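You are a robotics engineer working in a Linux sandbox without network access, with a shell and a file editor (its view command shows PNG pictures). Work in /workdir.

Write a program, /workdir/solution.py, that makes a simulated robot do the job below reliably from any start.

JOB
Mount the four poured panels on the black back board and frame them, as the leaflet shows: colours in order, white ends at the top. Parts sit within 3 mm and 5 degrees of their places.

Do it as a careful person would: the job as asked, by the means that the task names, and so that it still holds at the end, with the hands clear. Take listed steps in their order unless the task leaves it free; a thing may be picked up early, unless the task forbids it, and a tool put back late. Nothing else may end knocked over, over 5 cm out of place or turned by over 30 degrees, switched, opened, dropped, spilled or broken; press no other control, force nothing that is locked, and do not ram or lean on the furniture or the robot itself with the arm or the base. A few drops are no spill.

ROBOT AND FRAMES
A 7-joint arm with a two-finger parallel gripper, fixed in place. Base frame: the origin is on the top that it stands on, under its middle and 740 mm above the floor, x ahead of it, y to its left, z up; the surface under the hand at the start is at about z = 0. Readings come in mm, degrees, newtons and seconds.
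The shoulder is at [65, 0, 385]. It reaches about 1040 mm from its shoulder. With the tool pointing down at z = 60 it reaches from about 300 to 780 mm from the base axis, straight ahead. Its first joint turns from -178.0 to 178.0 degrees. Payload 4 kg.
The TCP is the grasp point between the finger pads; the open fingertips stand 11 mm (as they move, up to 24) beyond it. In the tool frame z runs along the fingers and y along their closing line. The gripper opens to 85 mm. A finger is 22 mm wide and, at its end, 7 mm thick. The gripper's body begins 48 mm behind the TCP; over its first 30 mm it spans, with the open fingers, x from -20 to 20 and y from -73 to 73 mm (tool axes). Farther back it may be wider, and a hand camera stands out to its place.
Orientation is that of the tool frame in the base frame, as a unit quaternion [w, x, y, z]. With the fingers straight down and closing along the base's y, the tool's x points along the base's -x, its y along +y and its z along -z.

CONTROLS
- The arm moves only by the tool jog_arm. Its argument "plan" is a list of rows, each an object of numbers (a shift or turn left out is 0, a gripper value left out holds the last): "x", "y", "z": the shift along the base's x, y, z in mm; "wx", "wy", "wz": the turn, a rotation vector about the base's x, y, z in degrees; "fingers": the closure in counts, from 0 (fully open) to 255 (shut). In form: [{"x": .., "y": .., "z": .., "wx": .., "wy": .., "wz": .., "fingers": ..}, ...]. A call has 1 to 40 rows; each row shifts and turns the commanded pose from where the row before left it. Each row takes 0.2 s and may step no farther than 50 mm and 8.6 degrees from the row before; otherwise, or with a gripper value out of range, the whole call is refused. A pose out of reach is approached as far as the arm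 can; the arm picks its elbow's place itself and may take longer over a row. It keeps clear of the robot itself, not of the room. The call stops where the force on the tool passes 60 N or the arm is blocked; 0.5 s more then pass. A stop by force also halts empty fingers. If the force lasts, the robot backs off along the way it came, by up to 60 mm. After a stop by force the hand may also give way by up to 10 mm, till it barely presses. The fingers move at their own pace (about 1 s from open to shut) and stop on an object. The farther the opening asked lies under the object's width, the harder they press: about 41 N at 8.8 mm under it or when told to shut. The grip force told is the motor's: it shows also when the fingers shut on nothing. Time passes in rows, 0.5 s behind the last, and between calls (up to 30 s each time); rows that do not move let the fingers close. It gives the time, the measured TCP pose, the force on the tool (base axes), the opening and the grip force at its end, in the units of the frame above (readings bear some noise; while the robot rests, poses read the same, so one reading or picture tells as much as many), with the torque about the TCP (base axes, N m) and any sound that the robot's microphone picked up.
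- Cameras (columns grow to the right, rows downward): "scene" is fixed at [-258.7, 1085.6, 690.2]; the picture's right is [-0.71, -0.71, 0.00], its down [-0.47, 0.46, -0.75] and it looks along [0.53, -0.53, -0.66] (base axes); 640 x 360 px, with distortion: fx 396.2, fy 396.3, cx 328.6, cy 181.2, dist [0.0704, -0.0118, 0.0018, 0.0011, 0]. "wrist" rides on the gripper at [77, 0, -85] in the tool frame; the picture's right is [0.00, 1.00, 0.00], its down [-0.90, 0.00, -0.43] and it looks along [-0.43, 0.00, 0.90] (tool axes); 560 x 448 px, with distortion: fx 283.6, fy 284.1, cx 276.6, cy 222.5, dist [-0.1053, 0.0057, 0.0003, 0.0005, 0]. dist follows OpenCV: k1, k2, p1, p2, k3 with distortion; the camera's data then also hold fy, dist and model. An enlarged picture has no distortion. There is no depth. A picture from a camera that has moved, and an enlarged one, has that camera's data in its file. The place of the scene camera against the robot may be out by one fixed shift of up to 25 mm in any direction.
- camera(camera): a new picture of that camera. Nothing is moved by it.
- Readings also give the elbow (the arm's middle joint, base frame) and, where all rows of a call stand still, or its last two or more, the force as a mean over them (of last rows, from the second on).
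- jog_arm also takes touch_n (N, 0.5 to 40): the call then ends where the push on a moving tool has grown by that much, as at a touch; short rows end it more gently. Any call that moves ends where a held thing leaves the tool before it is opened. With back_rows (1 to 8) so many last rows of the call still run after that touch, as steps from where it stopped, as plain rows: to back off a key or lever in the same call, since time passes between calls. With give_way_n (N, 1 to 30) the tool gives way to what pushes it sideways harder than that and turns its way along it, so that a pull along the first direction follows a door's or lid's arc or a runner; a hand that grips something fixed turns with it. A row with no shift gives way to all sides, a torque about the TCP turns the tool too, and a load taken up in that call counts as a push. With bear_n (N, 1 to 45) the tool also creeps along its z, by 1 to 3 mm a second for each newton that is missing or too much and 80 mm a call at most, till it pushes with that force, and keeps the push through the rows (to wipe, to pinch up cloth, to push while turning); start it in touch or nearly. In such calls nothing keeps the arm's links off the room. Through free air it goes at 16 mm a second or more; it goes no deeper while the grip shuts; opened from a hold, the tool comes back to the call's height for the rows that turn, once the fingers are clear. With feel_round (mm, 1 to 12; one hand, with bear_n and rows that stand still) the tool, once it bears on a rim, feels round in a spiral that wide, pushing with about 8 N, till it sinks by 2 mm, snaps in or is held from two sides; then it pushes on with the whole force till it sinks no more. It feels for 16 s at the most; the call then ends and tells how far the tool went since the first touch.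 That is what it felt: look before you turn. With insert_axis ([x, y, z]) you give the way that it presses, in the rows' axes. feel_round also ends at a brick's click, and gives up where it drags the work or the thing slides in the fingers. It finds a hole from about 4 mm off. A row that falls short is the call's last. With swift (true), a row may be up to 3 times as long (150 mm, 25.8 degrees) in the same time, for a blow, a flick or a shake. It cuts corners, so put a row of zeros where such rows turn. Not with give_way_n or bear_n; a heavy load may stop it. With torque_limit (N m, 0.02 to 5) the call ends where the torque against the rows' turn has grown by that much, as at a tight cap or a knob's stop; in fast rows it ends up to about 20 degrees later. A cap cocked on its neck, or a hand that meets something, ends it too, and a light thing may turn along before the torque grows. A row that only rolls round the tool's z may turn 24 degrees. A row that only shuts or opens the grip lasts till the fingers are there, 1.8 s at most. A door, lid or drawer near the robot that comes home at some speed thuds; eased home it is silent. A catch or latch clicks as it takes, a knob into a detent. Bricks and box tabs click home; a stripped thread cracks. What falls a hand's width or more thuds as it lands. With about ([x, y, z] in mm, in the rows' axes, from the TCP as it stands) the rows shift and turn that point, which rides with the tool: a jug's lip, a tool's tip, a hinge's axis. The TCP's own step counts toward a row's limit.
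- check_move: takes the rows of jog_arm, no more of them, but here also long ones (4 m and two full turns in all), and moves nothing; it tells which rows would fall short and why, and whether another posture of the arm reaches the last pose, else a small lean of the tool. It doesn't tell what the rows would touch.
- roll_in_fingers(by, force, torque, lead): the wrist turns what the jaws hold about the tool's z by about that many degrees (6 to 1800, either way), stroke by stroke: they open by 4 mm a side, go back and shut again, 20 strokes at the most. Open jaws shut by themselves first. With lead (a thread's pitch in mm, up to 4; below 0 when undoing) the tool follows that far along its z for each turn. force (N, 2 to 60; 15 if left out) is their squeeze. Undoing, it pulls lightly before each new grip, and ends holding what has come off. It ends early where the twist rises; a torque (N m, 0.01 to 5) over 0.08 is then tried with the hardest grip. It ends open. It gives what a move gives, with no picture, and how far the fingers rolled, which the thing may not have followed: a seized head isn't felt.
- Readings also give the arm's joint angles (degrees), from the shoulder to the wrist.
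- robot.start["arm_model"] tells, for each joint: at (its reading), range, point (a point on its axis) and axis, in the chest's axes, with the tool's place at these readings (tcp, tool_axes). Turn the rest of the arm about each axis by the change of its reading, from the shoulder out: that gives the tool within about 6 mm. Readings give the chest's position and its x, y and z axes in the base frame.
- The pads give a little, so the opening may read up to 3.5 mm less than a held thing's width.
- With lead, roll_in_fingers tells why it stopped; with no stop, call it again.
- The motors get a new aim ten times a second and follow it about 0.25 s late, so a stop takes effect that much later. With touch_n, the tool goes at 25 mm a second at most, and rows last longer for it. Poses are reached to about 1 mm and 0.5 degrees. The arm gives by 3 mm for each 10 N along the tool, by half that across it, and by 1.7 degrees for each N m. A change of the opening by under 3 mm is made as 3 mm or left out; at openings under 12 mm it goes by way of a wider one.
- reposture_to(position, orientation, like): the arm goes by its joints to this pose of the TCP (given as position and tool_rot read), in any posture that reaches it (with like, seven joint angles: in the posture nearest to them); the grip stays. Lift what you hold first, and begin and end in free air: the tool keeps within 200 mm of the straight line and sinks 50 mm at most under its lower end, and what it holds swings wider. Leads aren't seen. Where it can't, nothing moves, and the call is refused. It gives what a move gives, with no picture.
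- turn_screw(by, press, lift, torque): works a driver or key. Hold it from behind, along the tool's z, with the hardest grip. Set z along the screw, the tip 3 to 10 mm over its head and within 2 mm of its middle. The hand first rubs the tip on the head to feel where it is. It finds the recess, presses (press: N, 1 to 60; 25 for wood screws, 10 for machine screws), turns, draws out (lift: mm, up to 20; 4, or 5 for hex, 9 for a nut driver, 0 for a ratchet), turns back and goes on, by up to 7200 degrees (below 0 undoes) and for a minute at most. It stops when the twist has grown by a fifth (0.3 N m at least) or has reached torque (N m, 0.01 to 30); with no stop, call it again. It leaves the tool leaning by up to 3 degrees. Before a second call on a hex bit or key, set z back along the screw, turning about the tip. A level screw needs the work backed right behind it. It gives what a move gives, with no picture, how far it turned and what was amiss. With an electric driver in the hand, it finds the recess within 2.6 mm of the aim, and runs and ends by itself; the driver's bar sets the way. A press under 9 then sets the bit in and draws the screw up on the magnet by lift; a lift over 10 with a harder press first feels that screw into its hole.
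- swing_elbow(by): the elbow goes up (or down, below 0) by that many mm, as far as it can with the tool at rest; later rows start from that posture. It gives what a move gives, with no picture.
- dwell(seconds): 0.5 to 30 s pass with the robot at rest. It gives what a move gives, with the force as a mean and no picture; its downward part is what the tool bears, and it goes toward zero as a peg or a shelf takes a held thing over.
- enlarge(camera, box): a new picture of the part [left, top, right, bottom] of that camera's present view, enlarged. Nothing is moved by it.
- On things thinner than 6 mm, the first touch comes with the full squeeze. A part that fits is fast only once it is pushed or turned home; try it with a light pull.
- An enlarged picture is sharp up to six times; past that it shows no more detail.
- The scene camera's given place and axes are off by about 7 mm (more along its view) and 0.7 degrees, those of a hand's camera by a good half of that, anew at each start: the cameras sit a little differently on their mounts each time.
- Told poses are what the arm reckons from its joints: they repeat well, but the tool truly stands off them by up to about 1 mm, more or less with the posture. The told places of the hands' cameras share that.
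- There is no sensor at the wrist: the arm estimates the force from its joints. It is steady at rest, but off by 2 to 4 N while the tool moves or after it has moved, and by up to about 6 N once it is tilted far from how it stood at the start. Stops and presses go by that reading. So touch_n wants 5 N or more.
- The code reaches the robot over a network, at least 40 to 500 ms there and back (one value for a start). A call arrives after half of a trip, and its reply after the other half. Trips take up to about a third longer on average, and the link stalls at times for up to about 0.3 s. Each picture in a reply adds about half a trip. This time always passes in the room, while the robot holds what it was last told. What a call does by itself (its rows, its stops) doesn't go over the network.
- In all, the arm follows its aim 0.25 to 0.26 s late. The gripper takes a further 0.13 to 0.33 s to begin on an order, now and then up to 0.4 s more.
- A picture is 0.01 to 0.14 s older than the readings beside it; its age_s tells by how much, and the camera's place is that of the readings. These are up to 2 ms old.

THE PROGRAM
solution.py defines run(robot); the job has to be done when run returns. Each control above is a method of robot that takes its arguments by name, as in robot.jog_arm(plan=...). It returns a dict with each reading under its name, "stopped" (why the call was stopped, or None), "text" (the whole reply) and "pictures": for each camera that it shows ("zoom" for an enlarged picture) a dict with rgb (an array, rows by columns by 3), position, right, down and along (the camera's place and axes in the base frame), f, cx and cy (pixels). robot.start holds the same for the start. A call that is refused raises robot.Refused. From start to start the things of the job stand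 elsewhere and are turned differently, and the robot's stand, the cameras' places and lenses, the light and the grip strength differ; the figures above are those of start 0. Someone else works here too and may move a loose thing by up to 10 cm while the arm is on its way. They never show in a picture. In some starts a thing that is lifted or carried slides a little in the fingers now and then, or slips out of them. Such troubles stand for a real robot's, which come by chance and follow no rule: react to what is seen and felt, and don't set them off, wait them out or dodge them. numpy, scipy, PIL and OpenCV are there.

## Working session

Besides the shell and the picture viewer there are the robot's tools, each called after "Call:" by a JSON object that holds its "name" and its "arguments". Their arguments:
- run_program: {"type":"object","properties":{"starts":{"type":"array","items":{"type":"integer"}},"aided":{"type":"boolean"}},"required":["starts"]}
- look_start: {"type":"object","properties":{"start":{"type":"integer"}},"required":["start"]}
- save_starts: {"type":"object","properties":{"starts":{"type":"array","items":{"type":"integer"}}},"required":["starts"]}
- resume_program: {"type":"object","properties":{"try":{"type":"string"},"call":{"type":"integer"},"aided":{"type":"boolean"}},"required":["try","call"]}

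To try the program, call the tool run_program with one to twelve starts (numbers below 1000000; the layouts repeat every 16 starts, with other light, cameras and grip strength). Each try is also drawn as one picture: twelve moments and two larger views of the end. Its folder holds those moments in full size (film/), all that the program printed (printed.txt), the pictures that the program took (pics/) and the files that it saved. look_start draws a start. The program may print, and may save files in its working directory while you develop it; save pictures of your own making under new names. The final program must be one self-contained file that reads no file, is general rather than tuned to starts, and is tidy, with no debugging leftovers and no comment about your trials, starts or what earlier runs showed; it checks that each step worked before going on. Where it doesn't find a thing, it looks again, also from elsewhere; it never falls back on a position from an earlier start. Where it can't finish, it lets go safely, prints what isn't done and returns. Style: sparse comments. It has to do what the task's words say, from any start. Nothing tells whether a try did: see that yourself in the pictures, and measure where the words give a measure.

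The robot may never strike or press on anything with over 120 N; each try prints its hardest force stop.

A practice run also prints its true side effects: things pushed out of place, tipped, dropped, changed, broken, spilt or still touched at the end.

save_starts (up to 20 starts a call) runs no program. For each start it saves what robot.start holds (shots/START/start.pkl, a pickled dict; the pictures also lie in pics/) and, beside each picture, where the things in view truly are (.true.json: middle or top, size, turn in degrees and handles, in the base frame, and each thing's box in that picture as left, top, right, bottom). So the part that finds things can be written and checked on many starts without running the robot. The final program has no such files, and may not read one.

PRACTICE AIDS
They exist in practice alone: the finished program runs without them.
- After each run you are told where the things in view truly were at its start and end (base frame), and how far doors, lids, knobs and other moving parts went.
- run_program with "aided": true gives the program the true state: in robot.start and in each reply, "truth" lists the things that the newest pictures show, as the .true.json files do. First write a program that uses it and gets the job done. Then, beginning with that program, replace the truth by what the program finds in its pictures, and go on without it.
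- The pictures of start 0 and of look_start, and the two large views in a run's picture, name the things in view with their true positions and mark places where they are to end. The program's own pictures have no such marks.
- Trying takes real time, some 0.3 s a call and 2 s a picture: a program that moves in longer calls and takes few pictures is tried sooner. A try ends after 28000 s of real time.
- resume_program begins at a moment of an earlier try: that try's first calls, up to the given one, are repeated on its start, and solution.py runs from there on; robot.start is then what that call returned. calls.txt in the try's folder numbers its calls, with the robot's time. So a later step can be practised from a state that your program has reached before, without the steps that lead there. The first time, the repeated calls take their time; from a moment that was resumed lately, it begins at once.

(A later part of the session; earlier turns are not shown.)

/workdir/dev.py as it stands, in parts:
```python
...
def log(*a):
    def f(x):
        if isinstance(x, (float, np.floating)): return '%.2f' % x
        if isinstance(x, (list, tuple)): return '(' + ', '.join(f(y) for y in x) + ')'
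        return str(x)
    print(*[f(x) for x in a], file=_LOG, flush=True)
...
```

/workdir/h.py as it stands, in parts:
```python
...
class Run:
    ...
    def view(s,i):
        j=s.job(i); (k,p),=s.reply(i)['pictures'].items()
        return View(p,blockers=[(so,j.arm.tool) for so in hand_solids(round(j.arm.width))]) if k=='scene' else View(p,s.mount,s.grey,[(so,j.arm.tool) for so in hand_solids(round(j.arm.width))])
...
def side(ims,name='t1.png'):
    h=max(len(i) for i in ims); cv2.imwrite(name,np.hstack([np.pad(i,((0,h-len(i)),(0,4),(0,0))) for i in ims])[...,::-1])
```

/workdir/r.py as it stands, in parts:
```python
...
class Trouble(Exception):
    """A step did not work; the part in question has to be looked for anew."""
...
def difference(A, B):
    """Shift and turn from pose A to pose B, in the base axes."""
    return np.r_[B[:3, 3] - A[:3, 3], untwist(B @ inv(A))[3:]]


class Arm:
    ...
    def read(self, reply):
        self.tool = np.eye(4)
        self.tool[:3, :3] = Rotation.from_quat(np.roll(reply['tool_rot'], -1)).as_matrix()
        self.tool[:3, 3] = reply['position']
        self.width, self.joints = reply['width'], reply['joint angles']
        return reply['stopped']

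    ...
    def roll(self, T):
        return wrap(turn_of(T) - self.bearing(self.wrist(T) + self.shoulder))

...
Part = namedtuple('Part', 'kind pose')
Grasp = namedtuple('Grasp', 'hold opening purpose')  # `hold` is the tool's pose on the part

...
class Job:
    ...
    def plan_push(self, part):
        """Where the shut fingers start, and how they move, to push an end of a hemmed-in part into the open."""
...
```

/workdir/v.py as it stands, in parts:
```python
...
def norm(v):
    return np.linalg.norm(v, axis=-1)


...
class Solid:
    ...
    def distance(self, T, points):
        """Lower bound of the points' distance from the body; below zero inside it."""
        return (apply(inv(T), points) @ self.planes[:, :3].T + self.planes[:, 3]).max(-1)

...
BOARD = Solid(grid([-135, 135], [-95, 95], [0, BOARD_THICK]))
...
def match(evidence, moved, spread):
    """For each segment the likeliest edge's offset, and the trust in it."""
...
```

```bash
cd /workdir; sed -n 480,979p r.py
```

```text
        parts = [part for part in self.loose if part.kind == kind]
        return min(parts, key=lambda part: norm(part.pose[:2, 3] - point[:2]), default=None)

    def forget(self, part):
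        self.loose = [other for other in self.loose if other is not part]

    def examine(self, part):
        """The part as close views show it, with those views; None if it is not there."""
        kind = part.kind
        for distance in (340, 400) if kind == 'long' else (280, 340):
            centre = part.pose[:3, 3]
            view = self.look_at(centre, distance)
            self.take_stock(view, centre)
            seen = self.nearest(kind, centre)
            if seen is not None and norm(seen.pose[:3, 3] - centre) < 120:
                part = seen
                self.forget(seen)
            if view.sees(corners(*part)).all():
                break
        views = [self.view(box=view.box(corners(*part), 24))]
        value, T = identify(kind, part.pose, views, self.bodies())
        log('find', kind, 'grade %.2f' % value, T[:3, 3], 'yaw %.1f slope %.1f' % (heading(T), slope(T)))  #DEV
        fallen = slope(T) > 1 or BOARD.distance(self.board, apply(T, SOLIDS[kind].skin)).min() < 0
        if fallen and BOARD.distance(self.board, T[:3, 3]) < 50:
            with suppress(Trouble):
                self.fit_board(view)
        if value > .3 and (value < .6 or fallen):  # one view does not tell how a fallen part lies
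            roll = (heading(T) - self.arm.bearing(T[:3, 3]) + 90) % 180 - 90
            for aside in (-150, 150):
                views.append(self.view(box=self.look_at(T[:3, 3], 270, roll, aside).box(corners(kind, T), 35)))
            value, T = identify(kind, T, views, self.bodies())
            log('refind', kind, 'grade %.2f' % value, T[:3, 3], 'yaw %.1f slope %.1f' % (heading(T), slope(T)))  #DEV
        within = [BOARD.distance(self.board, T[:3, 3]) < 0] + [overlap(Part(kind, T), part) for part in self.on_board()]
        if value < .5 or any(within):
            return None
        if kind == 'long' and any(identify('short', T @ pose(x), views, thorough=False)[0] > value + .1
                                  for x in (-40, 40)):
            return None
        if kind not in COLOURS or quarter_turns(T) % 2:
            T = holes_down(kind, T, views)
        return Part(kind, T), views

    def find(self, kind):
        """A loose part of this kind and close views of it; the one that was handled last comes first."""
        for place in itertools.chain([None], self.hiding_places()):
            if place is not None:
                self.survey(place, kind)
            for _ in range(1 if place is None else 2):
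                part = self.nearest(kind, self.arm.shoulder if self.last_seen is None else self.last_seen)
                if part is not None:
                    self.forget(part)
                    found = self.examine(part)
                    if found:
                        self.last_seen = found[0].pose[:3, 3]
                        return found
        raise Trouble('the part was not found')

    # ------------------------------------------------------------ picking up

    def grasps(self, part, purpose):
        """Holds on a part, as (cost, hold, opening), that suit this purpose."""
        kind, T = part
        half, (width, height) = size(kind)[0] / 2, section(kind, T)
        pitches, rolls, skews = [0, -5, 5, -10, 10, -15, 15], [0], [0]
        if purpose == 'mount':  # a rail's end has to stay in view
            offsets, gaps = {'long': [35, 47, 59], 'short': [0, 12, 24]}.get(kind, [0, -12, 12, -24, 24]), [3, 5.5]
        elif purpose == 'turn over':
            offsets = {'long': [45, 71, 97], 'short': [45, 71]}.get(kind, [0, -25, 25])
            gaps, pitches = [height - 9.6], [0, -20, 20]
        else:
            offsets, gaps = np.array([0, -1, 1, -2, 2, -3, 3]) * (half - 20) / 3, np.linspace(2.5, height - 6.5, 5)
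            pitches = range(-10, 51, 10)
            rolls = [0, -4, 4, -8, 8, -12, 12] if kind in COLOURS else [0, -5, 5, -10, 10, -15, 15, -20, 20]
            skews = [0, -10, 10, -20, 20, -30, 30] if kind in COLOURS else [0]
        lying = pose(roll=-90 * quarter_turns(T))
        for flip, pitch, roll, skew in grid([0, 180], pitches, rolls, skews):
            hand = pose(yaw=skew, roll=180 + roll) @ pose(pitch=pitch)
            opening = min(85, width + 15 + .9 * abs(skew) + .3 * abs(roll))
            # The gap is that between the part's underside and the higher fingertip.
            depth = height / 2 + width / 2 * abs(hand[2, 1]) - 11 * abs(hand[2, 0])
            hand = lying @ pose(z=-depth, yaw=flip) @ hand @ pose(z=-finger_reach(width))
            cost = abs(pitch) * (.5 if purpose == 'bring nearer' else 1) + abs(roll) + 1.5 * abs(skew)
            for along, gap in grid(offsets, gaps):
                hold = shifted(hand, lying[:3, :3] @ [-along if flip else along, 0, gap])
                self.why = flip, along, pitch, roll, skew, gap  #DEV
                yield cost + .35 * abs(along - offsets[0]) + 50 * (gap - gaps[0]) / height, hold, opening

    def plan_grasp(self, part, slot):
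        """A grasp from which the part can be mounted or righted, else one to bring it nearer, else None."""
        kind, T = part
        if kind in COLOURS and quarter_turns(T) == 2:
            raise Trouble('a panel lies face down')
        for purpose, least_slack in (('turn over' if quarter_turns(T) else 'mount', 0), ('bring nearer', -10)):
            options = []
            for cost, hold, opening in self.grasps(part, purpose):
                tool = T @ hold
                slack = self.arm.slack(tool)
                if slack < least_slack:
                    continue
                wound = abs(self.arm.roll(tool))
                if purpose == 'mount':
                    placed = self.board @ slot.pose @ hold
                    wound = max(wound, abs(self.arm.roll(placed)))
                    mitre_edge_on = kind not in COLOURS and abs(abs(apply(hold, CAMERA)[0]) - size(kind)[0] / 2) < 13
                    cost += 3 * max(0, 5 - self.margin(placed)) + 15 * mitre_edge_on
                elif purpose == 'turn over':
                    try:
                        cost += self.tipping_spot(Part(kind, inv(hold)), T)[0]
                    except Trouble:
                        continue
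                cost += 2 * max(0, 3 - slack) + .05 * wound + max(0, wound - 135)
                cost += 30 * sum(norm(difference(tool, failed)) < 10 for failed in self.failed_grasps)
                options.append((cost, hold, opening))
                whys[id(hold)] = self.why  #DEV
            for cost, hold, widest in sorted(options, key=first):
                for opening in (widest, widest - 7):
                    tool = T @ hold
                    stroke = (apply(tool, hand_skin(round(width))) for width in (opening, section(kind, T)[0]))
                    if self.margin(tool) > -12 and all(self.clearance(skin) > 1.4 for skin in stroke):
                        log('grasp', purpose, whys[id(hold)], 'opening', opening, 'cost %.0f slack %.0f roll %.0f margin %.0f' % (cost, self.arm.slack(tool), self.arm.roll(tool), self.margin(tool)))  #DEV
                        return Grasp(hold, opening, purpose)
        return None

    def plan_push(self, part):
        """Where the shut fingers start, and how they move, to push an end of a hemmed-in part into the open."""
        kind, T = part
        half, (width, height) = size(kind)[0] / 2, section(kind, T)
        options = []
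        for end, distance in grid([0, 180], [40, 60, 85]):
            lying = T @ pose(roll=-90 * quarter_turns(T)) @ pose(yaw=end)
            way = level(lying)[:3, 0]
            moved = shifted(lying, distance * way)
            axis = apply(moved, grid(np.linspace(-half, half, 12), [-width / 4, width / 4], [0]))
            if self.astray(moved[:3, 3]) > 40 or not all(map(self.is_open_table, axis)):
                continue
            grasp = moved @ pose(half - 20, 0, finger_reach(width) - height / 2 + 6, roll=180)
            room = min(3, self.clearance(apply(grasp, hand_skin(round(width + 12)))), self.clearance(axis))
            for flip, lean, aside, gap in grid([0, 180], [0, 15, 30], [0, -.3, .3], [3, height / 2, height - 5]):
                tip = apply(lying, [-half - 17, aside * width, gap - height / 2])
                start = tool_pose(tip, heading(lying) + flip, -lean * pose(yaw=self.arm.bearing(tip))[:2, 1])
                start = start @ pose(z=-finger_reach(0))
                cost = .2 * distance - 10 * room + lean + 20 * abs(aside) + gap + .05 * abs(self.arm.roll(start))
                cost += 30 * sum(norm(difference(start, failed)) < 25 for failed in self.failed_grasps)
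                options.append((cost, start, (distance + 6) * way))
        for cost, start, stroke in sorted(options, key=first):
            poses = [shifted(start, s * stroke) for s in np.linspace(0, 1, 8)]
            if all(self.margin(U) > -10 and self.clearance(apply(U, hand_skin(0))) > 1.4 for U in poses):
                log('push plan cost %.0f' % cost, start[:3, 3], stroke, 'roll %.0f' % self.arm.roll(start), 'slope %.0f' % slope(start))  #DEV
                return start, stroke
        raise Trouble('no grasp reaches the part')

    def push(self, part):
        start, stroke = self.plan_push(part)
        self.failed_grasps.append(start)
        self.travel(shifted(start, (0, 0, 70)))
        self.arm.open_to(0)
        self.arm.glide(shifted(start, (0, 0, 30)))
        if not self.arm.glide(start, 5., touch_n=8):
            self.arm.glide(shifted(start, stroke), 5., touch_n=12)
            self.arm.glide(shifted(self.arm.tool, -4 * stroke / norm(stroke)))

    def pick(self, part, earlier, grasp):
        """Take up a part that was found in earlier views, checking on the way down that it has not been moved."""
        def look_again(T):
            views = [self.view()] + earlier * (not lies_flat(T))
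            T, evidence = fit(solid_model(SOLIDS[kind], self.bodies()), T, views, leeway_of(T, lies_flat(T)), FINE)
            log('hover', untwist(inv(part.pose) @ T), 'share %.2f' % end_to_end(evidence))  #DEV
            if end_to_end(evidence) < enough:
                raise Trouble('the part has been moved')
            return T

        kind, T = part
        enough = .52 if grasp.purpose == 'mount' and lies_flat(T) else .38
        enough *= .8 ** sum(norm(failed[:3, 3] - (T @ grasp.hold)[:3, 3]) < 30 for failed in self.failed_grasps[:-1])
        closing = (T @ grasp.hold)[:3, 1]
        up = np.array([0, 0, 1.]) - closing[2] * closing
        self.travel(shifted(T @ grasp.hold, 85 * up))
        self.arm.open_to(grasp.opening)
        T = look_again(T)
        self.arm.glide(shifted(T @ grasp.hold, 25 * up))
        T = look_again(T)
        goal = T @ grasp.hold
        self.arm.glide(goal, 5., touch_n=8)
        short = max(0, self.arm.tool[2, 3] - goal[2, 3])
        if short > 5:
            raise Trouble('the fingers met something')
        if norm(difference(self.arm.tool, goal)) > 2:
            self.arm.glide(shifted(goal, (0, 0, 2 * short)), 3.)
        log('at grasp', untwist(inv(goal) @ self.arm.tool))  #DEV
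        T = look_again(T)
        self.arm.open_to(0)
        width = section(kind, T)[0]
        if not width - 4 < self.arm.width < (grasp.opening - 3 if grasp.purpose == 'bring nearer' else width + 2.5):
            self.arm.open_to(grasp.opening)
            raise Trouble('the fingers did not close on the part')
        self.held, self.sighted = Part(kind, squared(inv(self.arm.tool) @ T, width)), None
        self.arm.lift(max(15, self.carrying_height() - bottom(kind, T)), 10.)
        self.check_hold(self.view())

    def check_hold(self, view):
        """Measure how the part sits in the fingers, in which it may have slid; tell whether it was seen."""
        def attempt(guess, leeway, spreads=FINE):
            T, evidence = fit(solid_model(SOLIDS[kind]), guess, [view], rolled(leeway, pad_axis(grip) - 1), spreads)
            return end_to_end(evidence), T

        kind, grip = self.held
        before = self.in_hand().pose if self.sighted is None else view.pose @ self.sighted
        best = attempt(before, (2, 1.5, .4, .1, .1, 1))
        sunk, T = attempt(shifted(before, (0, 0, -6)), (.5, 1, 1, .1, .3, 1))
        how = 'steady %.2f sunk %.2f' % (best[0], sunk)  #DEV
        if self.sighted is not None:
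            kept = attempt(before, [.02] * 6, [.3])[0]
            how += ' kept %.2f' % kept  #DEV
            best = max(best, (kept + .08, before), key=first)
            sunk += .13 * (kept < sunk - .2)
        best = max(best, (sunk - .1, T), key=first)
        pads = self.arm.tool @ pose(z=finger_reach(self.arm.width) - 6)
        for x, z, pitch in grid([0, -8, 8, -16, 16, -26, 26, -38, 38], [0, 5], [0, -5, 5, -12, 12]):
            if best[0] < .66:
                guess = pads @ pose(z=z, pitch=pitch) @ inv(pads) @ before @ pose(x)
                value, T = attempt(guess, (6, 1.5, 3, .1, 4, 1.5))
                best = max(best, (value - .14, T), key=first)
        log('hold %.2f' % best[0], how, 'SLID' * int(abs(untwist(inv(before) @ best[1])).max() > 1.7), untwist(inv(before) @ best[1]))  #DEV
        if best[0] > .5:
            self.held, self.sighted = Part(kind, inv(self.arm.tool) @ best[1]), inv(view.pose) @ best[1]
        view.blockers.append((SOLIDS[kind], self.in_hand().pose))
        return best[0] > .5

    # ------------------------------------------------------------ putting down

    def free_spot(self, load, options, hand_is_free):
        """The cheapest of these (cost, pose) places that has room for a held part and for the hand."""
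        def total(option):
            tool = option[1] @ inv(load.pose)
            bend = self.arm.bend(tool)
            strain = max(0, 25 - bend, bend - 95) + max(0, self.arm.splay(tool) - 60) / 2
            return option[0] + strain + max(0, abs(self.arm.roll(tool)) - 115)

        others = self.bodies() + [(BOARD, self.board)]
        for (spacing, margin), (cost, T) in itertools.product(((22, 0), (12, -10)), sorted(options, key=total)):
            tool, skin = T @ inv(load.pose), apply(T, SOLIDS[load.kind].skin)
            if (self.arm.bend(tool) > 10 and self.margin(tool, load) > margin
                    and all(solid.distance(U, skin).min() > spacing for solid, U in others) and hand_is_free(tool)):
                log('spot cost %.0f' % total((cost, T)), T[:3, 3], heading(T), 'bend %.0f roll %.0f' % (self.arm.bend(tool), self.arm.roll(tool)), 'wrist', self.arm.wrist(tool) + self.arm.shoulder)  #DEV
                return total((cost, T)) - 3 * margin, T
        raise Trouble('there is no free spot for the part')

    def carry_over(self, T):
        height = max(self.carrying_height() + 3, bottom(*self.in_hand())) - bottom(self.held.kind, T)
        self.travel(self.arm.drawn_in(shifted(T, (0, 0, height)) @ inv(self.held.pose), FAR + 5))

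    def set_down(self):
        """Lay the held part on a free spot of a tray where the upright hand reaches it."""
        def hand_is_free(tool):
            return self.clearance(apply(tool, hand_skin(round(self.arm.width + 14)))) > 0

        kind, now = self.in_hand()
        lying = pose(z=TRAY_TOP + section(kind, now)[1] / 2, roll=90 * quarter_turns(now))
        slack = 150 if quarter_turns(now) else 25  # to turn it over, the hand may have to lean at either end
        options = []
        for tray in self.trays:
            for x, y, yaw in grid(range(-140, 141, 20), range(-100, 101, 20), range(0, 360, 15)):
                on_tray = pose(x, y, 0, yaw) @ lying
                overhang = (abs(corners(kind, on_tray)[:, :2]) - [150, 110]).max()
                if overhang < (0 if kind in COLOURS else 25):
                    T = tray @ on_tray
                    cost = .05 * norm(T[:3, 3] - now[:3, 3]) + .1 * abs(wrap(heading(T) - heading(now)))
                    cost += .3 * max(0, overhang) + max(0, slack - self.arm.slack(tool_pose(T[:3, 3] + [0, 0, 16], 0)))
                    options.append((cost, T))
        self.carry_over(self.free_spot(self.held, options, hand_is_free)[1])
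        self.check_hold(self.view())
        self.lower()

    def tipping_spot(self, load, now):
        """Where to set a part down rolled, so that it falls on its next face. On a rail, the fingers clear the tray."""
        def hand_is_free(tool):
            skin = apply(tool, hand_skin(round(width + 4)))
            swept = np.vstack([skin + back * way_out(tool) for back in (0, 20, 40)])
            swept[:, 2] = swept[:, 2].clip(min=5)  # it skims the table in any case
            return abs(self.arm.roll(tool)) < 135 and self.room(tool) > 10 and self.clearance(swept) > 3

        kind, turns, gripped = load.kind, quarter_turns(now), inv(load.pose)[0, 3]
        width, height = section(kind, now)
        angle = 34 + .48 * np.degrees(np.arctan2(width, height))
        leaning = pose(yaw=0 if gripped > 0 else 180, roll=90 * turns + (-angle if turns == 1 else angle))
        leaning = pose(-abs(gripped), 0, TRAY_TOP - bottom(kind, leaning)) @ leaning
        bearings = [self.arm.bearing(T[:3, 3]) for T in self.trays + [self.board]]
        options = []
        for tray, side in itertools.product(self.trays, range(0, 360, 90)):
            depth, breadth = (120, 160) if side % 180 else (160, 120)
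            beyonds = [-45, -80, -115] if kind in COLOURS else [12, 20]
            for beyond, along, skew in grid(beyonds, range(-breadth, breadth + 1, 20), range(-72, 73, 12)):
                on_tray = pose(yaw=side) @ pose(depth + beyond, along, 0, skew) @ leaning
                T = tray @ on_tray
                inside = abs(corners(kind, on_tray) if kind in COLOURS else on_tray[:3, 3])[..., :2] < [144, 104]
                # The arm stays between the trays: nothing is known of the room beyond them.
                bearing = self.arm.bearing(self.arm.wrist(T @ inv(load.pose)) + self.arm.shoulder)
                if inside.all() and min(bearings) < bearing < max(bearings):
                    options.append((.03 * norm(T[:3, 3] - now[:3, 3]) + .2 * abs(skew), T))
        return self.free_spot(load, options, hand_is_free)

    def turn_over(self):
        now = self.in_hand().pose
        _, T = self.tipping_spot(self.held, now)
        self.carry_over(level(T) @ pose(roll=90 * quarter_turns(now)))
        self.carry_over(T)
        self.check_hold(self.view())
        self.arm.lift(TRAY_TOP + 6 - bottom(*self.in_hand()), 10.)
        self.arm.glide(shifted(self.arm.tool, (0, 0, TRAY_TOP - 1 - bottom(*self.in_hand()))), 1.5, touch_n=6)
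        self.let_go(self.arm.width + 4, 40 * way_out(self.arm.tool))  # the upper fingertip draws it over

    def lower(self):
        """Lower the held part until it rests on something, and let go."""
        kind, T = self.in_hand()
        free = self.clearance(apply(T, SOLIDS[kind].skin))
        if free > 8:
            self.arm.glide(shifted(self.arm.tool, (0, 0, 6 - free)), 5., touch_n=8)
        self.arm.glide(shifted(self.arm.tool, (0, 0, -bottom(*self.in_hand()) - 3)), 2., touch_n=6)
        self.let_go(self.arm.width + 14)

    def let_go(self, opening, retreat=None):
        part, self.held = self.in_hand(), None
        self.loose.append(part)
        self.last_seen = part.pose[:3, 3]
        self.arm.open_to(opening)
        if retreat is not None:
            self.arm.glide(shifted(self.arm.tool, retreat), 4.)
        self.rise(110)

    def free_hand(self):
        """Put down whatever the hand still holds, and get clear."""
        for put_down in (self.set_down, self.lower):
            if self.held:
                with suppress(Trouble):
                    self.arm.open_to(0)
                    if self.arm.width > 8:
                        hanging = 0 if self.check_hold(self.view()) else 80  # a part that is not seen may dangle
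                        self.arm.lift(max(0, self.carrying_height() + hanging - bottom(*self.in_hand())), 10.)
                        put_down()
        if self.held:
            self.let_go(self.arm.width + 14)
        self.rise(110)
        if self.arm.width < 80:
            self.arm.open_to(85)

    # ------------------------------------------------------------ mounting

    def sight(self):
        """Measure the held part and the board in one picture."""
        view = self.view()
        if not self.check_hold(view):
            raise Trouble('the part has shifted in the fingers')
        return self.fit_board(view)

    def line_up(self, slot, dx, dy):
        """Bring the holes just over their pegs."""
        for _ in range(5):
            goal = self.sight() @ slot.pose @ pose(dx, dy, HOVER)
            miss = holes(slot.kind, goal) - holes(*self.in_hand())
            log('miss', miss.ravel())  #DEV
            if norm(miss[:, :2]).max() < .5 and abs(miss[:, 2]).max() < 1.3:
                return
            self.arm.glide(goal @ inv(self.held.pose), 8.)

    def height_over(self, slot):
        return (inv(self.board @ slot.pose) @ self.in_hand().pose)[2, 3]

    def mount_part(self, slot):
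        def over(out, up):
            return self.board @ slot.pose @ pose(0, out, up) @ inv(self.held.pose)

        self.travel(over(0 if slot.kind in COLOURS else 22, self.carrying_height() - BOARD_THICK))
        self.sight()
        out = 2 if slot.kind == 'short' else 0  # past the mitres of the long rails
        self.arm.glide(over(out, self.height_over(slot)))
        if self.arm.glide(over(out, HOVER), 5., touch_n=8) and self.height_over(slot) > HOVER + 2:
            self.free_hand()
            self.last_seen = apply(self.board, slot.pose[:3, 3])
            self.survey(self.last_seen, slot.kind)
            raise Trouble('something lies in the way')
        for dx, dy in ((0, 0), (0, 0), (1.2, 0), (-1.2, 0), (0, 1), (0, -1), (2.3, 0), (-2.3, 0)):
            self.line_up(slot, dx, dy)
            for force in (6, 9):
                if self.height_over(slot) > 3:
                    self.arm.glide(shifted(self.arm.tool, (0, 0, -self.height_over(slot) - 4)), 1.5, touch_n=force)
                    log('push', force, 'height %.1f' % self.height_over(slot))  #DEV
            if self.height_over(slot) < PEG_LENGTH - 1.5:
                break
            self.arm.lift(HOVER + 1 - self.height_over(slot), 4.)
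        else:
            raise Trouble('the part does not go onto its pegs')
        self.held = self.last_seen = None
        self.mounted.append(slot)
        self.arm.open_to(self.arm.width + 6)
        self.free_hand()

    def inspect(self, slots):
        """Look at mounted parts from two sides; those that do not sit on their pegs count as loose again."""
        middle = np.mean([slot.pose[:3, 3] for slot in slots], 0)
        views, boards = [], []
        for side in (-1, 1):
            point = apply(self.board, middle * .6 + side * np.array([45, 45, 0]))
            views.append(self.look_at(point, 270 if len(slots) == 1 else 320))
            boards.append(self.fit_board(views[-1]))
        for view, seen in zip(views, boards):
            view.set_mount(inv(view.told) @ self.board @ inv(seen) @ view.pose)
        for slot in slots:
            rest = [part for part in self.mounted if part is not slot]
            place = self.board @ slot.pose
            model = solid_model(SOLIDS[slot.kind], [(SOLIDS[kind], self.board @ T) for kind, T in rest])
            tilt = np.degrees(PEG_LENGTH / 2 / HOLE_X[slot.kind])
            fits = [fit(model, place @ pose(z=z, pitch=pitch), views, (3, 3, 3, 1, 2, 2), FINE)
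                    for z, pitch in ((0, 0), (PEG_LENGTH / 2, tilt), (PEG_LENGTH / 2, -tilt), (PEG_LENGTH, 0))]
            T, evidence = max(fits, key=lambda f: share(f[1]) + .04 * (f is fits[0]))
            log('inspect', slot.kind, untwist(inv(place) @ T), 'error %.1f' % norm(holes(slot.kind, T) - holes(slot.kind, place)).max(), [share(e) for _, e in fits], 'colour %.2f' % colour_share(slot.kind, T, views))  #DEV
            if share(evidence) < .5 or not seated(slot.kind, T, place):
                self.mounted = rest
                self.loose.append(Part(slot.kind, T))

    # ------------------------------------------------------------ the whole

    def is_mounted(self, slot):
        return any(part is slot for part in self.mounted)

    def fetch(self, slot):
        """Take a part of the slot's kind one step on: nearer, upright or onto its pegs."""
        part, views = self.find(slot.kind)
        if seated(slot.kind, part.pose, self.board @ slot.pose):
            self.mounted.append(slot)
            return
        self.watch_leaflet(self.view('scene'))
        try:
            grasp = self.plan_grasp(part, slot)
            if grasp is None:
                return self.push(part)
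            self.failed_grasps.append(part.pose @ grasp.hold)
            self.pick(part, views, grasp)
        finally:
            if not self.held:
                self.loose.append(part)
        self.failed_grasps.pop()
        if grasp.purpose == 'mount':
            self.mount_part(slot)
        elif grasp.purpose == 'turn over':
            self.turn_over()
        else:
            self.set_down()

    def keep_trying(self, step, tries):
        """Repeat a step until it tells that it has worked."""
        reason = 'a part does not stay on its pegs'
        for attempt in range(tries):
            try:
                self.free_hand()
                if self.arm.is_twisted():
                    self.rise(380)
                    self.arm.straighten()
                if self.board_lost:
                    self.find_board_again()
                if attempt % 4 == 3:
                    self.survey_trays()
                if step():
                    return
            except (Trouble, self.robot.Refused) as trouble:
                log('TROUBLE', trouble)  #DEV
                reason = trouble
        raise Trouble(reason)

    def fill(self, slot):
        if not self.is_mounted(slot):
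            self.fetch(slot)
        if self.is_mounted(slot):
            self.inspect([slot])
        return self.is_mounted(slot)

    def work(self):
        self.keep_trying(lambda: self.get_bearings() or True, 2)
        self.keep_trying(lambda: self.survey_trays() or True, 2)
        for _ in range(3):
            for slot in SLOTS:
                if not self.is_mounted(slot):
                    log('=====', slot.kind)  #DEV
                    self.keep_trying(lambda: self.fill(slot), 14)
            self.keep_trying(lambda: self.inspect(SLOTS) or True, 3)
            if len(self.mounted) == len(SLOTS):
                return


def run(robot):
    job = Job(robot)
    try:
        job.work()
    except Trouble as trouble:
        print('Stopped:', trouble)
    with suppress(Trouble, robot.Refused):
        job.free_hand()
        job.rise(200)
    undone = [slot.kind + (' panel' if slot.kind in COLOURS else ' rail') for slot in SLOTS if not job.is_mounted(slot)]
    print('Not mounted: ' + ', '.join(undone) if undone else 'All four panels are mounted and framed.')
whys, hows = {}, {}  #DEV
```

```bash
cd /workdir; sed -n 120,260p runs/032_start301/log.txt | grep -v '^travel\|^stock\|camera\|enlarge' | cut -c1-230; cat mkres.py; cat h.py
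```

```text
   #66 jog 1  t 297.30 [372.9, 543.4, 125.9] F [-0.6, -2.1, 2.6] w 76.80 0.20 J [72, 65, 23, 50, -14, 73, -74] Ez 554  
hover [-0.05  0.04 -0.    0.02 -0.   -0.  ] share 0.84
   #68 jog 4  t 298.80 [369.9, 536.3, 66.7] F [-0.7, -2.1, 3.3] w 76.80 0.10 J [72, 69, 22, 54, -14, 65, -74] Ez 530  
hover [ 0.01 -0.03 -0.01 -0.05  0.03  0.  ] share 0.89
   #70 jog 6 {'touch_n': 8} t 300.70 [369.0, 536.0, 46.4] F [-1.8, 0.7, 7.2] w 77.50 1.90 J [73, 70, 24, 55, -16, 62, -73] Ez 520  
   #71 jog 3  t 301.80 [368.0, 531.5, 48.5] F [-0.6, -0.4, 4.6] w 77.20 1.00 J [73, 70, 23, 55, -16, 64, -73] Ez 519  
at grasp [ 0.57  2.18 -5.86 -0.24 -0.1  -0.04]
hover [ 0.1  -0.01 -0.03 -0.04  0.15  0.07] share 0.88
   #73 jog 1  t 303.90 [371.9, 532.5, 59.6] F [-3.2, -2.5, 2.8] w 0.00 34.50 J [72, 69, 23, 56, -15, 64, -72] Ez 529 stopped in row 1: the force on the tool passed its limit at 60 N (the readings are from af {'stops so far': '1, t
TROUBLE stopped in row 1: the force on the tool passed its limit at 60 N (the readings are from after the stop); the commanded pose is now the measured one
   #74 jog 3  t 305.10 [371.7, 531.9, 109.7] F [-0.9, -1.1, 1.4] w 0.00 34.00 J [73, 65, 24, 56, -14, 68, -72] Ez 558  {'stops so far': '1, the hardest at 60 N'}
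   #75 jog 1  t 307.00 [371.8, 531.9, 109.4] F [-0.8, -1.1, 1.4] w 84.50 0.00 J [73, 65, 24, 56, -14, 68, -72] Ez 558  {'stops so far': '1, the hardest at 60 N'}
   #76 jog 13  t 310.20 [302.4, 462.0, 290.0] F [-0.7, -2.2, 1.5] w 84.50 0.10 J [62, 34, 0, 80, 0, 64, 0] Ez 732  {'stops so far': '1, the hardest at 60 N'}
locate_board (([324.27 454.04], -176, 0.38), ([299.5  452.17], 4, 0.54))
fit_board [-18.76   9.98  -0.18   0.02   0.04  -2.7 ] share 0.91
   #78 jog 4  t 312.20 [311.6, 504.2, 217.4] F [-1.0, -2.0, 1.5] w 84.50 0.10 J [64, 44, 2, 76, -1, 59, 1] Ez 686  {'stops so far': '1, the hardest at 60 N'}
find purple grade 0.79 [327.14 530.57  26.38] yaw 8.9 slope 18.1
fit_board [-0.06  0.12 -0.02  0.01  0.06  0.  ] share 0.91
   #81 jog 8  t 321.40 [320.7, 377.0, 207.8] F [1.3, -1.5, 0.2] w 84.50 0.00 J [65, 33, 15, 100, -11, 47, -35] Ez 733  {'stops so far': '1, the hardest at 60 N'}
   #84 jog 8  t 323.90 [257.6, 645.4, 222.5] F [-0.9, -3.7, -1.2] w 84.50 0.10 J [81, 52, 17, 60, -13, 58, -56] Ez 642  {'stops so far': '1, the hardest at 60 N'}
refind purple grade 0.78 [327.12 530.81  27.28] yaw 9.0 slope 16.9
grasp bring nearer (0.00, -44.75, 10.00, 8.00, 30.00, 2.50) opening 85 cost 75 slack 119 roll -31 margin 119
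   #88 jog 7  t 358.20 [276.7, 529.1, 129.5] F [-0.3, -1.6, -0.6] w 84.50 0.10 J [75, 54, 10, 74, -3, 54, -28] Ez 630  {'stops so far': '1, the hardest at 60 N'}
   #89 jog 1  t 359.00 [276.6, 529.3, 129.4] F [-0.3, -1.5, -0.7] w 84.50 0.00 J [75, 54, 10, 74, -3, 54, -28] Ez 631  {'stops so far': '1, the hardest at 60 N'}
hover [ 0.01  0.08 -0.09 -0.15 -0.01 -0.02] share 0.91
   #91 jog 4  t 360.40 [280.4, 526.0, 68.1] F [0.1, -2.2, 0.2] w 84.50 0.00 J [75, 59, 9, 75, -4, 47, -27] Ez 597  {'stops so far': '1, the hardest at 60 N'}
hover [ 0.05  0.15 -0.19  0.07 -0.08 -0.02] share 0.87
   #93 jog 6 {'touch_n': 8} t 362.30 [280.8, 524.0, 44.8] F [-1.8, -3.1, 1.8] w 84.50 0.00 J [74, 61, 9, 76, -4, 45, -27] Ez 582  {'stops so far': '1, the hardest at 60 N'}
at grasp [-0.37 -0.64 -0.56 -0.05 -0.11 -0.01]
hover [ 0.03  0.09 -0.16  0.07 -0.11 -0.04] share 0.88
   #95 jog 1  t 365.10 [286.0, 522.2, 61.7] F [-2.0, -15.7, 25.9] w 14.00 19.20 J [74, 60, 9, 75, -4, 47, -28] Ez 592  {'stops so far': '1, the hardest at 60 N'}
   #96 jog 1  t 368.00 [285.9, 522.3, 61.1] F [-1.4, -4.6, 0.3] w 84.50 0.00 J [74, 60, 9, 75, -4, 47, -28] Ez 592  {'stops so far': '1, the hardest at 60 N'}
TROUBLE the fingers did not close on the part
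   #97 jog 3  t 369.20 [281.0, 523.7, 93.9] F [-1.1, -0.3, 2.3] w 84.50 0.00 J [74, 56, 9, 76, -3, 50, -27] Ez 612  {'stops so far': '1, the hardest at 60 N'}
   #98 jog 5  t 370.90 [314.1, 504.1, 217.9] F [-0.4, -0.6, 0.1] w 84.50 0.20 J [62, 43, 0, 76, 0, 58, 0] Ez 687  {'stops so far': '1, the hardest at 60 N'}
find purple grade 0.78 [328.99 541.05  26.17] yaw 5.2 slope 11.2
fit_board [-5.18  1.48 -0.12  0.04  0.04  1.07] share 0.91
   #101 jog 9  t 378.80 [311.4, 389.0, 207.3] F [-0.7, -2.5, -0.4] w 84.50 0.20 J [66, 34, 14, 99, -10, 47, -42] Ez 731  {'stops so far': '1, the hardest at 60 N'}
   #104 jog 8  t 381.30 [269.6, 657.8, 222.7] F [-0.7, -2.5, 0.0] w 84.50 0.10 J [79, 54, 15, 55, -13, 61, -60] Ez 628  {'stops so far': '1, the hardest at 60 N'}
refind purple grade 0.78 [328.73 541.36  27.37] yaw 5.6 slope 9.5
grasp bring nearer (180.00, -44.75, 20.00, -8.00, -10.00, 9.50) opening 67.90 cost 77 slack 14 roll 123 margin 14
   #108 jog 25  t 419.00 [379.5, 548.0, 137.0] F [-1.2, -1.9, 0.6] w 84.50 0.20 J [44, 72, -31, 39, 14, 82, 114] Ez 514  {'stops so far': '1, the hardest at 60 N'}
   #109 jog 1  t 420.40 [379.5, 548.0, 136.9] F [-1.3, -2.0, 0.7] w 67.50 0.00 J [44, 72, -31, 39, 14, 82, 114] Ez 514  {'stops so far': '1, the hardest at 60 N'}
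hover [-0.06 -0.01 -0.02 -0.06 -0.02 -0.01] share 0.88
   #111 jog 4  t 421.90 [380.8, 546.5, 75.2] F [0.4, -1.1, 0.0] w 67.50 0.10 J [44, 77, -30, 40, 15, 77, 115] Ez 481  {'stops so far': '1, the hardest at 60 N'}
hover [-0.04 -0.02 -0.08 -0.12 -0.02  0.01] share 0.80
   #113 jog 6 {'touch_n': 8} t 423.80 [380.5, 546.5, 51.5] F [-0.3, -2.7, -1.1] w 67.50 0.10 J [43, 79, -30, 39, 15, 75, 116] Ez 466  {'stops so far': '1, the hardest at 60 N'}
at grasp [ 0.1   0.34 -0.66 -0.15  0.37  0.1 ]
hover [-0.09 -0.04 -0.08 -0.12  0.01  0.03] share 0.75
   #115 jog 1  t 425.90 [380.0, 544.7, 52.4] F [-1.0, -5.3, 2.6] w 44.80 38.70 J [43, 79, -31, 40, 15, 75, 117] Ez 468  {'stops so far': '1, the hardest at 60 N'}
   #116 jog 4  t 427.30 [379.7, 545.9, 77.2] F [0.9, -1.7, 2.0] w 43.20 40.80 J [43, 76, -31, 41, 15, 76, 115] Ez 486  {'stops so far': '1, the hardest at 60 N'}
hold 0.46 steady 0.35 sunk 0.35 SLID [28.11 -1.86 -2.75  0.01 -2.75  4.8 ]
spot cost 56 [620.86 431.8   17.  ] -91.16 bend 42 roll 62 wrist [617.72 276.62 333.48]
   #118 jog 13  t 431.90 [620.2, 380.1, 77.3] F [-1.4, -3.0, -2.5] w 43.20 40.60 J [18, 66, -18, 64, -1, 41, 65] Ez 558  {'stops so far': '1, the hardest at 60 N'}
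hold 0.49 steady 0.33 sunk 0.33 SLID [36.89 -2.23 -3.88  0.22  0.4   5.03]
   #120 jog 5 {'touch_n': 8} t 434.10 [621.9, 380.5, 62.5] F [-0.5, -3.0, 5.0] w 42.50 38.70 J [17, 67, -18, 64, -1, 40, 66] Ez 547  {'stops so far': '1, the hardest at 60 N'}
   #121 jog 18 {'touch_n': 6} t 436.40 [622.0, 381.1, 51.8] F [-1.1, -0.9, -0.5] w 0.00 33.10 J [17, 68, -18, 64, -1, 39, 66] Ez 540 stopped in row 7: the held thing left the tool; the commanded pose is now the measured one {'stop
TROUBLE stopped in row 7: the held thing left the tool; the commanded pose is now the measured one
   #122 jog 1  t 437.10 [622.4, 381.5, 52.5] F [-1.2, -0.8, -0.6] w 0.00 31.90 J [18, 68, -18, 64, -1, 39, 66] Ez 541  {'stops so far': '1, the hardest at 60 N'}
   #123 jog 1  t 437.90 [622.4, 381.5, 52.5] F [-1.3, -0.8, -0.6] w 0.00 32.50 J [18, 68, -18, 64, -1, 39, 66] Ez 541  {'stops so far': '1, the hardest at 60 N'}
   #124 jog 1  t 439.10 [622.3, 381.5, 52.4] F [-1.2, -0.9, -0.5] w 14.00 0.10 J [18, 68, -18, 64, -1, 39, 66] Ez 541  {'stops so far': '1, the hardest at 60 N'}
   #125 jog 3  t 440.20 [622.1, 381.1, 110.0] F [-0.7, -1.8, -0.9] w 14.00 0.00 J [17, 63, -18, 64, -1, 44, 65] Ez 577  {'stops so far': '1, the hardest at 60 N'}
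   #126 jog 1  t 442.10 [622.1, 381.2, 110.0] F [-0.8, -1.7, -1.1] w 85.20 0.10 J [17, 63, -18, 64, -1, 44, 65] Ez 577  {'stops so far': '1, the hardest at 60 N'}
   #127 jog 4  t 443.50 [622.7, 381.5, 200.0] F [-0.1, -2.0, 0.4] w 85.20 0.10 J [17, 55, -19, 61, -1, 53, 62] Ez 622  {'stops so far': '1, the hardest at 60 N'}
cpu 283.91
# mkres.py RUN N_MOUNTED N_STOP : dev build for resume_program, with the state taken from that run's log
import sys,re
log=open('runs/%s/log.txt'%sys.argv[1]).read()
f=lambda t:[float(x) for x in t.replace(',',' ').split()]
m=re.search(r'^board \[(.*?)\] (\S+) mount \[(.*?)\] grey \((.*?)\)',log,re.M)
head=log[:m.start()]
lf=re.findall(r'^leaflet .*\[(.*?)\] (\S+)',head,re.M)[-1]
hook='''
def _work(self):
    self.board = pose(*%r, 0, %r); self.optics['wrist'] = twist(np.array(%r)), %r
    self.leaflet = pose(*%r, 0, %r); self.mounted = SLOTS[:%s]
    self.keep_trying(lambda: self.rise(200) or self.look_at(self.board[:3, 3] * [1.3, .6, 1], 380), 2)
    self.watch_leaflet = lambda scene: None
    self.read_scenes([self.view('scene')])
    self.survey_trays(); self.last_seen = LAST
    for slot in SLOTS[:%s]:
        if not self.is_mounted(slot):
            log('=====', slot.kind)
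            self.keep_trying(lambda: self.fill(slot), 6)
Job.work = _work
'''%(f(m[1]),float(m[2]),f(m[3]),tuple(f(m[4])),f(lf[0]),float(lf[1]),sys.argv[2],sys.argv[3])
open('solution.py','w').write(''.join(open(x).read() for x in ('v.py','r.py','dev.py'))+hook.replace('LAST','np.array(%s)'%sys.argv[4] if len(sys.argv)>4 else 'None'))
import re,sys,pickle
exec(open('/workdir/solution.py').read())
_LOG=sys.stdout
class Run:
    def __init__(s,d):
        s.d='runs/'+d; s.calls=pickle.load(open(s.d+'/rec.pkl','rb')); s.log=open(s.d+'/log.txt').read()
        m=re.search(r'^board \[(.*?)\] (\S+) mount \[(.*?)\] grey \((.*?)\)',s.log,re.M)
        if m:
            f=lambda t:np.array([float(x) for x in t.replace(',',' ').split()])
            s.board=pose(*f(m[1]),0,float(m[2])); s.mount=twist(f(m[3])); s.grey=tuple(f(m[4]))
        else: s.mount=np.eye(4); s.grey=(0,0)
    def reply(s,i):
        r=dict(s.calls[i][2])
        if r.get('pictures'): r['pictures']={k:dict(p,rgb=cv2.imdecode(p['rgb'],1)) for k,p in r['pictures'].items()}
        return r
    def job(s,i):
        class R: start=s.reply(0)
        j=Job(R); j.optics['wrist']=s.mount,s.grey; j.board=getattr(s,'board',None)
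        j.arm.read([c[2] for c in s.calls[:i+1] if 'position' in c[2]][-1]); return j
    def view(s,i):
        j=s.job(i); (k,p),=s.reply(i)['pictures'].items()
        return View(p,blockers=[(so,j.arm.tool) for so in hand_solids(round(j.arm.width))]) if k=='scene' else View(p,s.mount,s.grey,[(so,j.arm.tool) for so in hand_solids(round(j.arm.width))])
def draw(view,models,s=2,crop=None,gain=1.):
    im=cv2.resize(np.clip(view.rgb*gain,0,255).astype(np.uint8),None,fx=s,fy=s,interpolation=cv2.INTER_CUBIC)
    for (model,T),c in zip(models,[(0,255,0),(255,0,0),(0,255,255),(255,0,255)]*5):
        if isinstance(model,Solid): model=solid_model(model)
        mid,half,w=model(view,T)
        for m,h in zip(mid,half):
            a,b=((view.project(apply(T,[m-h*.3,m+h*.3]))+.5)*s-.5)*16
            cv2.line(im,tuple(a.astype(int)),tuple(b.astype(int)),c,1,cv2.LINE_AA,4)
    if crop: im=im[int(crop[1]*s):int(crop[3]*s),int(crop[0]*s):int(crop[2]*s)]
    return im
def side(ims,name='t1.png'):
    h=max(len(i) for i in ims); cv2.imwrite(name,np.hstack([np.pad(i,((0,h-len(i)),(0,4),(0,0))) for i in ims])[...,::-1])
```

```bash
cd /workdir; cat > t.py <<'E'
from h import *
r=Run('032_start301')
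ims=[]
for i in (11,14,17,25): 
    v=r.view(i); im=np.clip(v.rgb,0,255).astype(np.uint8); ims.append(cv2.resize(im,None,fx=420/len(im),fy=420/len(im)))
side(ims)
E
python3 t.py
```

```text
(no output)
```

View /workdir/t1.png

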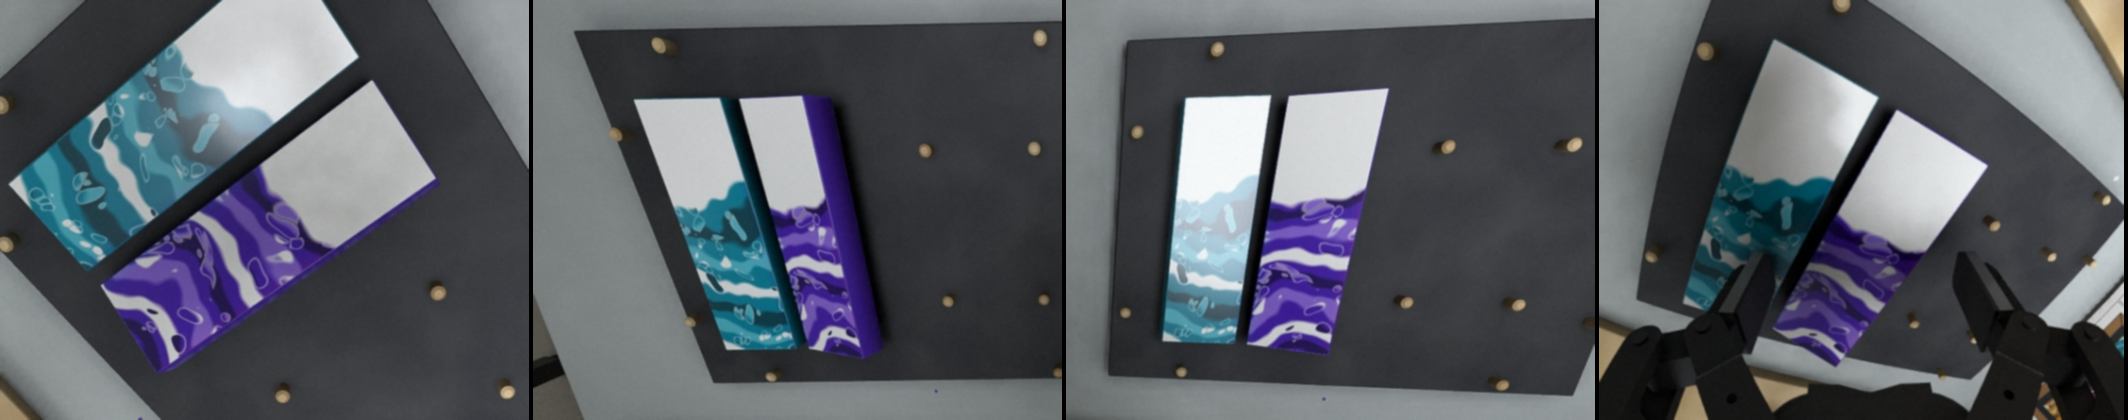

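```bash
cd /workdir; for d in runs/011_* runs/013_* runs/021_* runs/022_*; do echo $d $(grep -c 'TROUBLE' $d/log.txt) $(grep -c 'TROUBLE.*left the tool' $d/log.txt) $(grep -c SLID $d/log.txt); done | awk '$2+$3+$4>0'; cat dev_drop.py; cat sm.sh
```

```text
runs/011_start0 3 2 0
runs/011_start1 3 0 0
runs/011_start3 35 0 0
runs/011_start6 4 2 0
runs/011_start8 2 0 0
runs/013_start10 0 0 8
runs/013_start13 0 0 1
runs/013_start14 2 1 1
runs/013_start15 12 1 1
runs/013_start3 1 0 4
runs/013_start7 1 0 1
runs/013_start9 1 1 2
runs/021_start49 3 1 1
runs/021_start50 0 0 1
runs/021_start51 0 0 1
runs/021_start52 0 0 1
runs/022_start56 2 2 1
runs/022_start57 1 0 0
runs/022_start58 2 2 0
runs/022_start59 0 0 1
runs/022_start62 2 1 0
runs/022_start63 0 0 1

# ---- dev test: let go of parts at random points of the carry
_mount, _jog = Job.mount_part, Arm.jog
def mount_part(self, slot):
    if not hasattr(self, 'rng'):
        self.rng = np.random.default_rng(int(abs(self.optics['wrist'][0][0, 3]) * 1e4)); self.dropped = set()
    if id(slot) not in self.dropped and self.rng.random() < (.35 if slot.kind in COLOURS else .7):
        self.arm.drop = self.rng.random()
    self.dropped.add(id(slot))
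    return _mount(self, slot)
def jog(self, rows, **options):
    at, self.drop = getattr(self, 'drop', None), None
    if at is None: return _jog(self, rows, **options)
    k = int(at * (len(rows) - 1)); rows = [dict(r) for r in rows[:k + 3]]
    rows[k]['fingers'] = int((85.2 - self.width - 8) / .335)
    _jog(self, rows)
    raise Trouble('test drop %.2f at %s' % (at, self.tool[:3, 3].round()))
Job.mount_part, Arm.jog = mount_part, jog
#!/bin/bash
# summary of runs: sm.sh 011
for d in runs/$1_*; do echo "== $d $(grep -c '^   #' $d/log.txt) calls; pushes $(grep -c '^push' $d/log.txt); sights $(grep -c '^miss' $d/log.txt); insp $(grep '^inspect' $d/log.txt | tail -8 | sed 's/.*error \([0-9.]*\).*/\1/' | tr '\n' ' ')"; awk '/^=====/{k=$2} /^TROUBLE|^grasp False|^set_down|Error|out of reach|heard|^roll_over|^push.*height ([4-9]|1[0-9])\./{print "   " k ": " substr($0,1,'${2:-130}')}' $d/log.txt | head -${3:-14}; done
```

```bash
cd /workdir; cat > t.py <<'E'
import glob,re
for d in sorted(glob.glob('runs/0[23]*/log.txt')):
    L=open(d).read().split('\n'); b=None
    for i,l in enumerate(L):
        m=re.match(r'board \[(.*?)\]',l)
        if m: b=[float(x) for x in m[1].split()]
        if l.startswith(('find','refind')): f=l
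        if l.startswith('grasp bring'):
            m=re.search(r'\[(.*?)\]',f); p=[float(x) for x in m[1].split()]
            out=next((x for x in L[i+1:] if x.startswith(('TROUBLE','find','====='))),'')
            dist=((p[0]-b[0])**2+(p[1]-b[1])**2)**.5 if b else -1
            if dist<230: print(d[5:17],f.split()[1],'d%.0f'%dist,f[f.index('slope'):],re.sub(r'\.00','',l[19:l.index('slack')]),out[:45] if out.startswith('TR') else 'ok')
E
python3 t.py
```

```text
020_start32/ long d-1 slope 89.9 (180, 0, 30, 0, 0, 2.50) opening 37 cost 18  ok
023_start65/ long d194 slope 61.2 (0, 0, 0, 5, 0, 5.90) opening 31.50 cost 17  ok
023_start65/ long d124 slope 90.1 (180, 0, 10, 0, 0, 2.50) opening 37 cost 8  ok
029_start205 purple d225 slope 14.0 (180, 0, 0, -4, 0, 9.37) opening 57.70 cost 26  ok
029_start205 purple d225 slope 13.6 (180, 0, 0, -4, 0, 9.37) opening 57.70 cost 26  ok
029_start205 purple d225 slope 13.3 (180, 0, 0, 0, 0, 9.37) opening 56.50 cost 22  ok
029_start205 purple d223 slope 13.3 (180, 0, 0, -4, 0, 9.37) opening 57.70 cost 26  ok
029_start205 purple d223 slope 13.2 (180, 0, 0, -4, 0, 9.37) opening 57.70 cost 26  ok
029_start205 purple d224 slope 13.3 (180, 0, 0, -4, 0, 9.37) opening 57.70 cost 26  ok
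029_start205 purple d223 slope 13.2 (180, 0, 0, -4, 0, 9.37) opening 57.70 cost 26  ok
029_start205 purple d225 slope 13.2 (180, 0, 0, 0, 0, 9.37) opening 56.50 cost 22  ok
029_start205 purple d224 slope 13.6 (180, 0, 0, -4, 0, 9.37) opening 57.70 cost 26  ok
029_start205 purple d223 slope 13.0 (180, 0, 0, -4, 0, 9.37) opening 57.70 cost 26  ok
030_start301 purple d33 slope 21.8 (0, 0, 20, 12, 20, 12.80) opening 78.10 cost 86  TROUBLE stopped in row 1: the held thing left
030_start301 purple d42 slope 15.7 (0, -44.75, 30, 12, 30, 12.80) opening 85 cost 122  TROUBLE the fingers did not close on the part
030_start311 short d148 slope 0.0 (180, 0, 0, 0, 0, 13.37) opening 30.80 cost 27  ok
030_start68/ short d162 slope 0.0 (180, -73.90, 20, 0, 0, 18.80) opening 30.80 cost 75  TROUBLE the fingers did not close on the part
030_start68/ short d144 slope 33.9 (180, 0, 0, 10, 0, 18.80) opening 26.80 cost 49  TROUBLE the part has been moved
030_start68/ short d145 slope 34.0 (180, 0, 0, 20, 0, 16.08) opening 36.80 cost 52  ok
031_start69/ long d-1 slope 90.1 (180, -113.90, 0, 0, 0, 2.50) opening 37 cost 41  ok
032_start301 purple d-1 slope 21.9 (0, 0, 10, 12, 30, 6) opening 85 cost 75  TROUBLE stopped in row 1: the held thing left
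032_start301 purple d-1 slope 11.4 (0, -44.75, 50, 12, 30, 9.50) opening 85 cost 122  TROUBLE stopped in row 1: the held thing left
032_start301 purple d-1 slope 17.8 (0, 44.75, 0, 8, -20, 2.50) opening 76.90 cost 58  TROUBLE stopped in row 1: the force on the to
032_start301 purple d-1 slope 16.9 (0, -44.75, 10, 8, 30, 2.50) opening 85 cost 75  TROUBLE the fingers did not close on the part
032_start301 purple d-1 slope 9.5 (180, -44.75, 20, -8, -10, 9.50) opening 67.90 cost 77  TROUBLE stopped in row 7: the held thing left
```

```bash
cd /workdir; cp r.py r_v9.py; cp v.py v_v9.py; python3 - <<'E'
s=open('r.py').read()
def rep(a,b):
    global s
    assert s.count(a)==1,(a,s.count(a))
    s=s.replace(a,b)
rep("Grasp = namedtuple('Grasp', 'hold opening purpose')","Grasp = namedtuple('Grasp', 'hold opening purpose cost')")
rep("return Grasp(hold, opening, purpose)","return Grasp(hold, opening, purpose, cost)")
rep('''    def plan_push(self, part):
        """Where the shut fingers start, and how they move, to push an end of a hemmed-in part into the open."""''',
'''    def plan_push(self, part, limit):
        """Start and stroke for the shut fingers to push an end of a hemmed-in part free; None if it costs too much."""''')
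rep('''                cost = .2 * distance - 10 * room + lean + 20 * abs(aside) + gap + .05 * abs(self.arm.roll(start))
                cost += 30 * sum(norm(difference(start, failed)) < 25 for failed in self.failed_grasps)
                options.append((cost, start, (distance + 6) * way))
''','''                cost = 58 + .2 * distance - 10 * room + lean + 20 * abs(aside) + gap + .05 * abs(self.arm.roll(start))
                cost += 30 * sum(norm(start[:3, 3] - failed[:3, 3]) < 25 for failed in self.failed_grasps)
                if cost < limit:
                    options.append((cost, start, (distance + 6) * way))
''')
rep('''                return start, stroke
        raise Trouble('no grasp reaches the part')

    def push(self, part):
        start, stroke = self.plan_push(part)
''','''                return start, stroke
        return None

    def push(self, start, stroke):
''')
rep('''            if grasp is None:
                return self.push(part)
''','''            if grasp is None or grasp.purpose == 'bring nearer' and BOARD.distance(self.board, self.last_seen) < 50:
                push = self.plan_push(part, grasp.cost if grasp else np.inf)
                if push:
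                    return self.push(*push)
            if grasp is None:
                raise Trouble('no grasp reaches the part')
''')
open('r.py','w').write(s)
E
python3 mkres.py 030_start301 1 2 '[303,504,25]'
```

```text
(no output)
```

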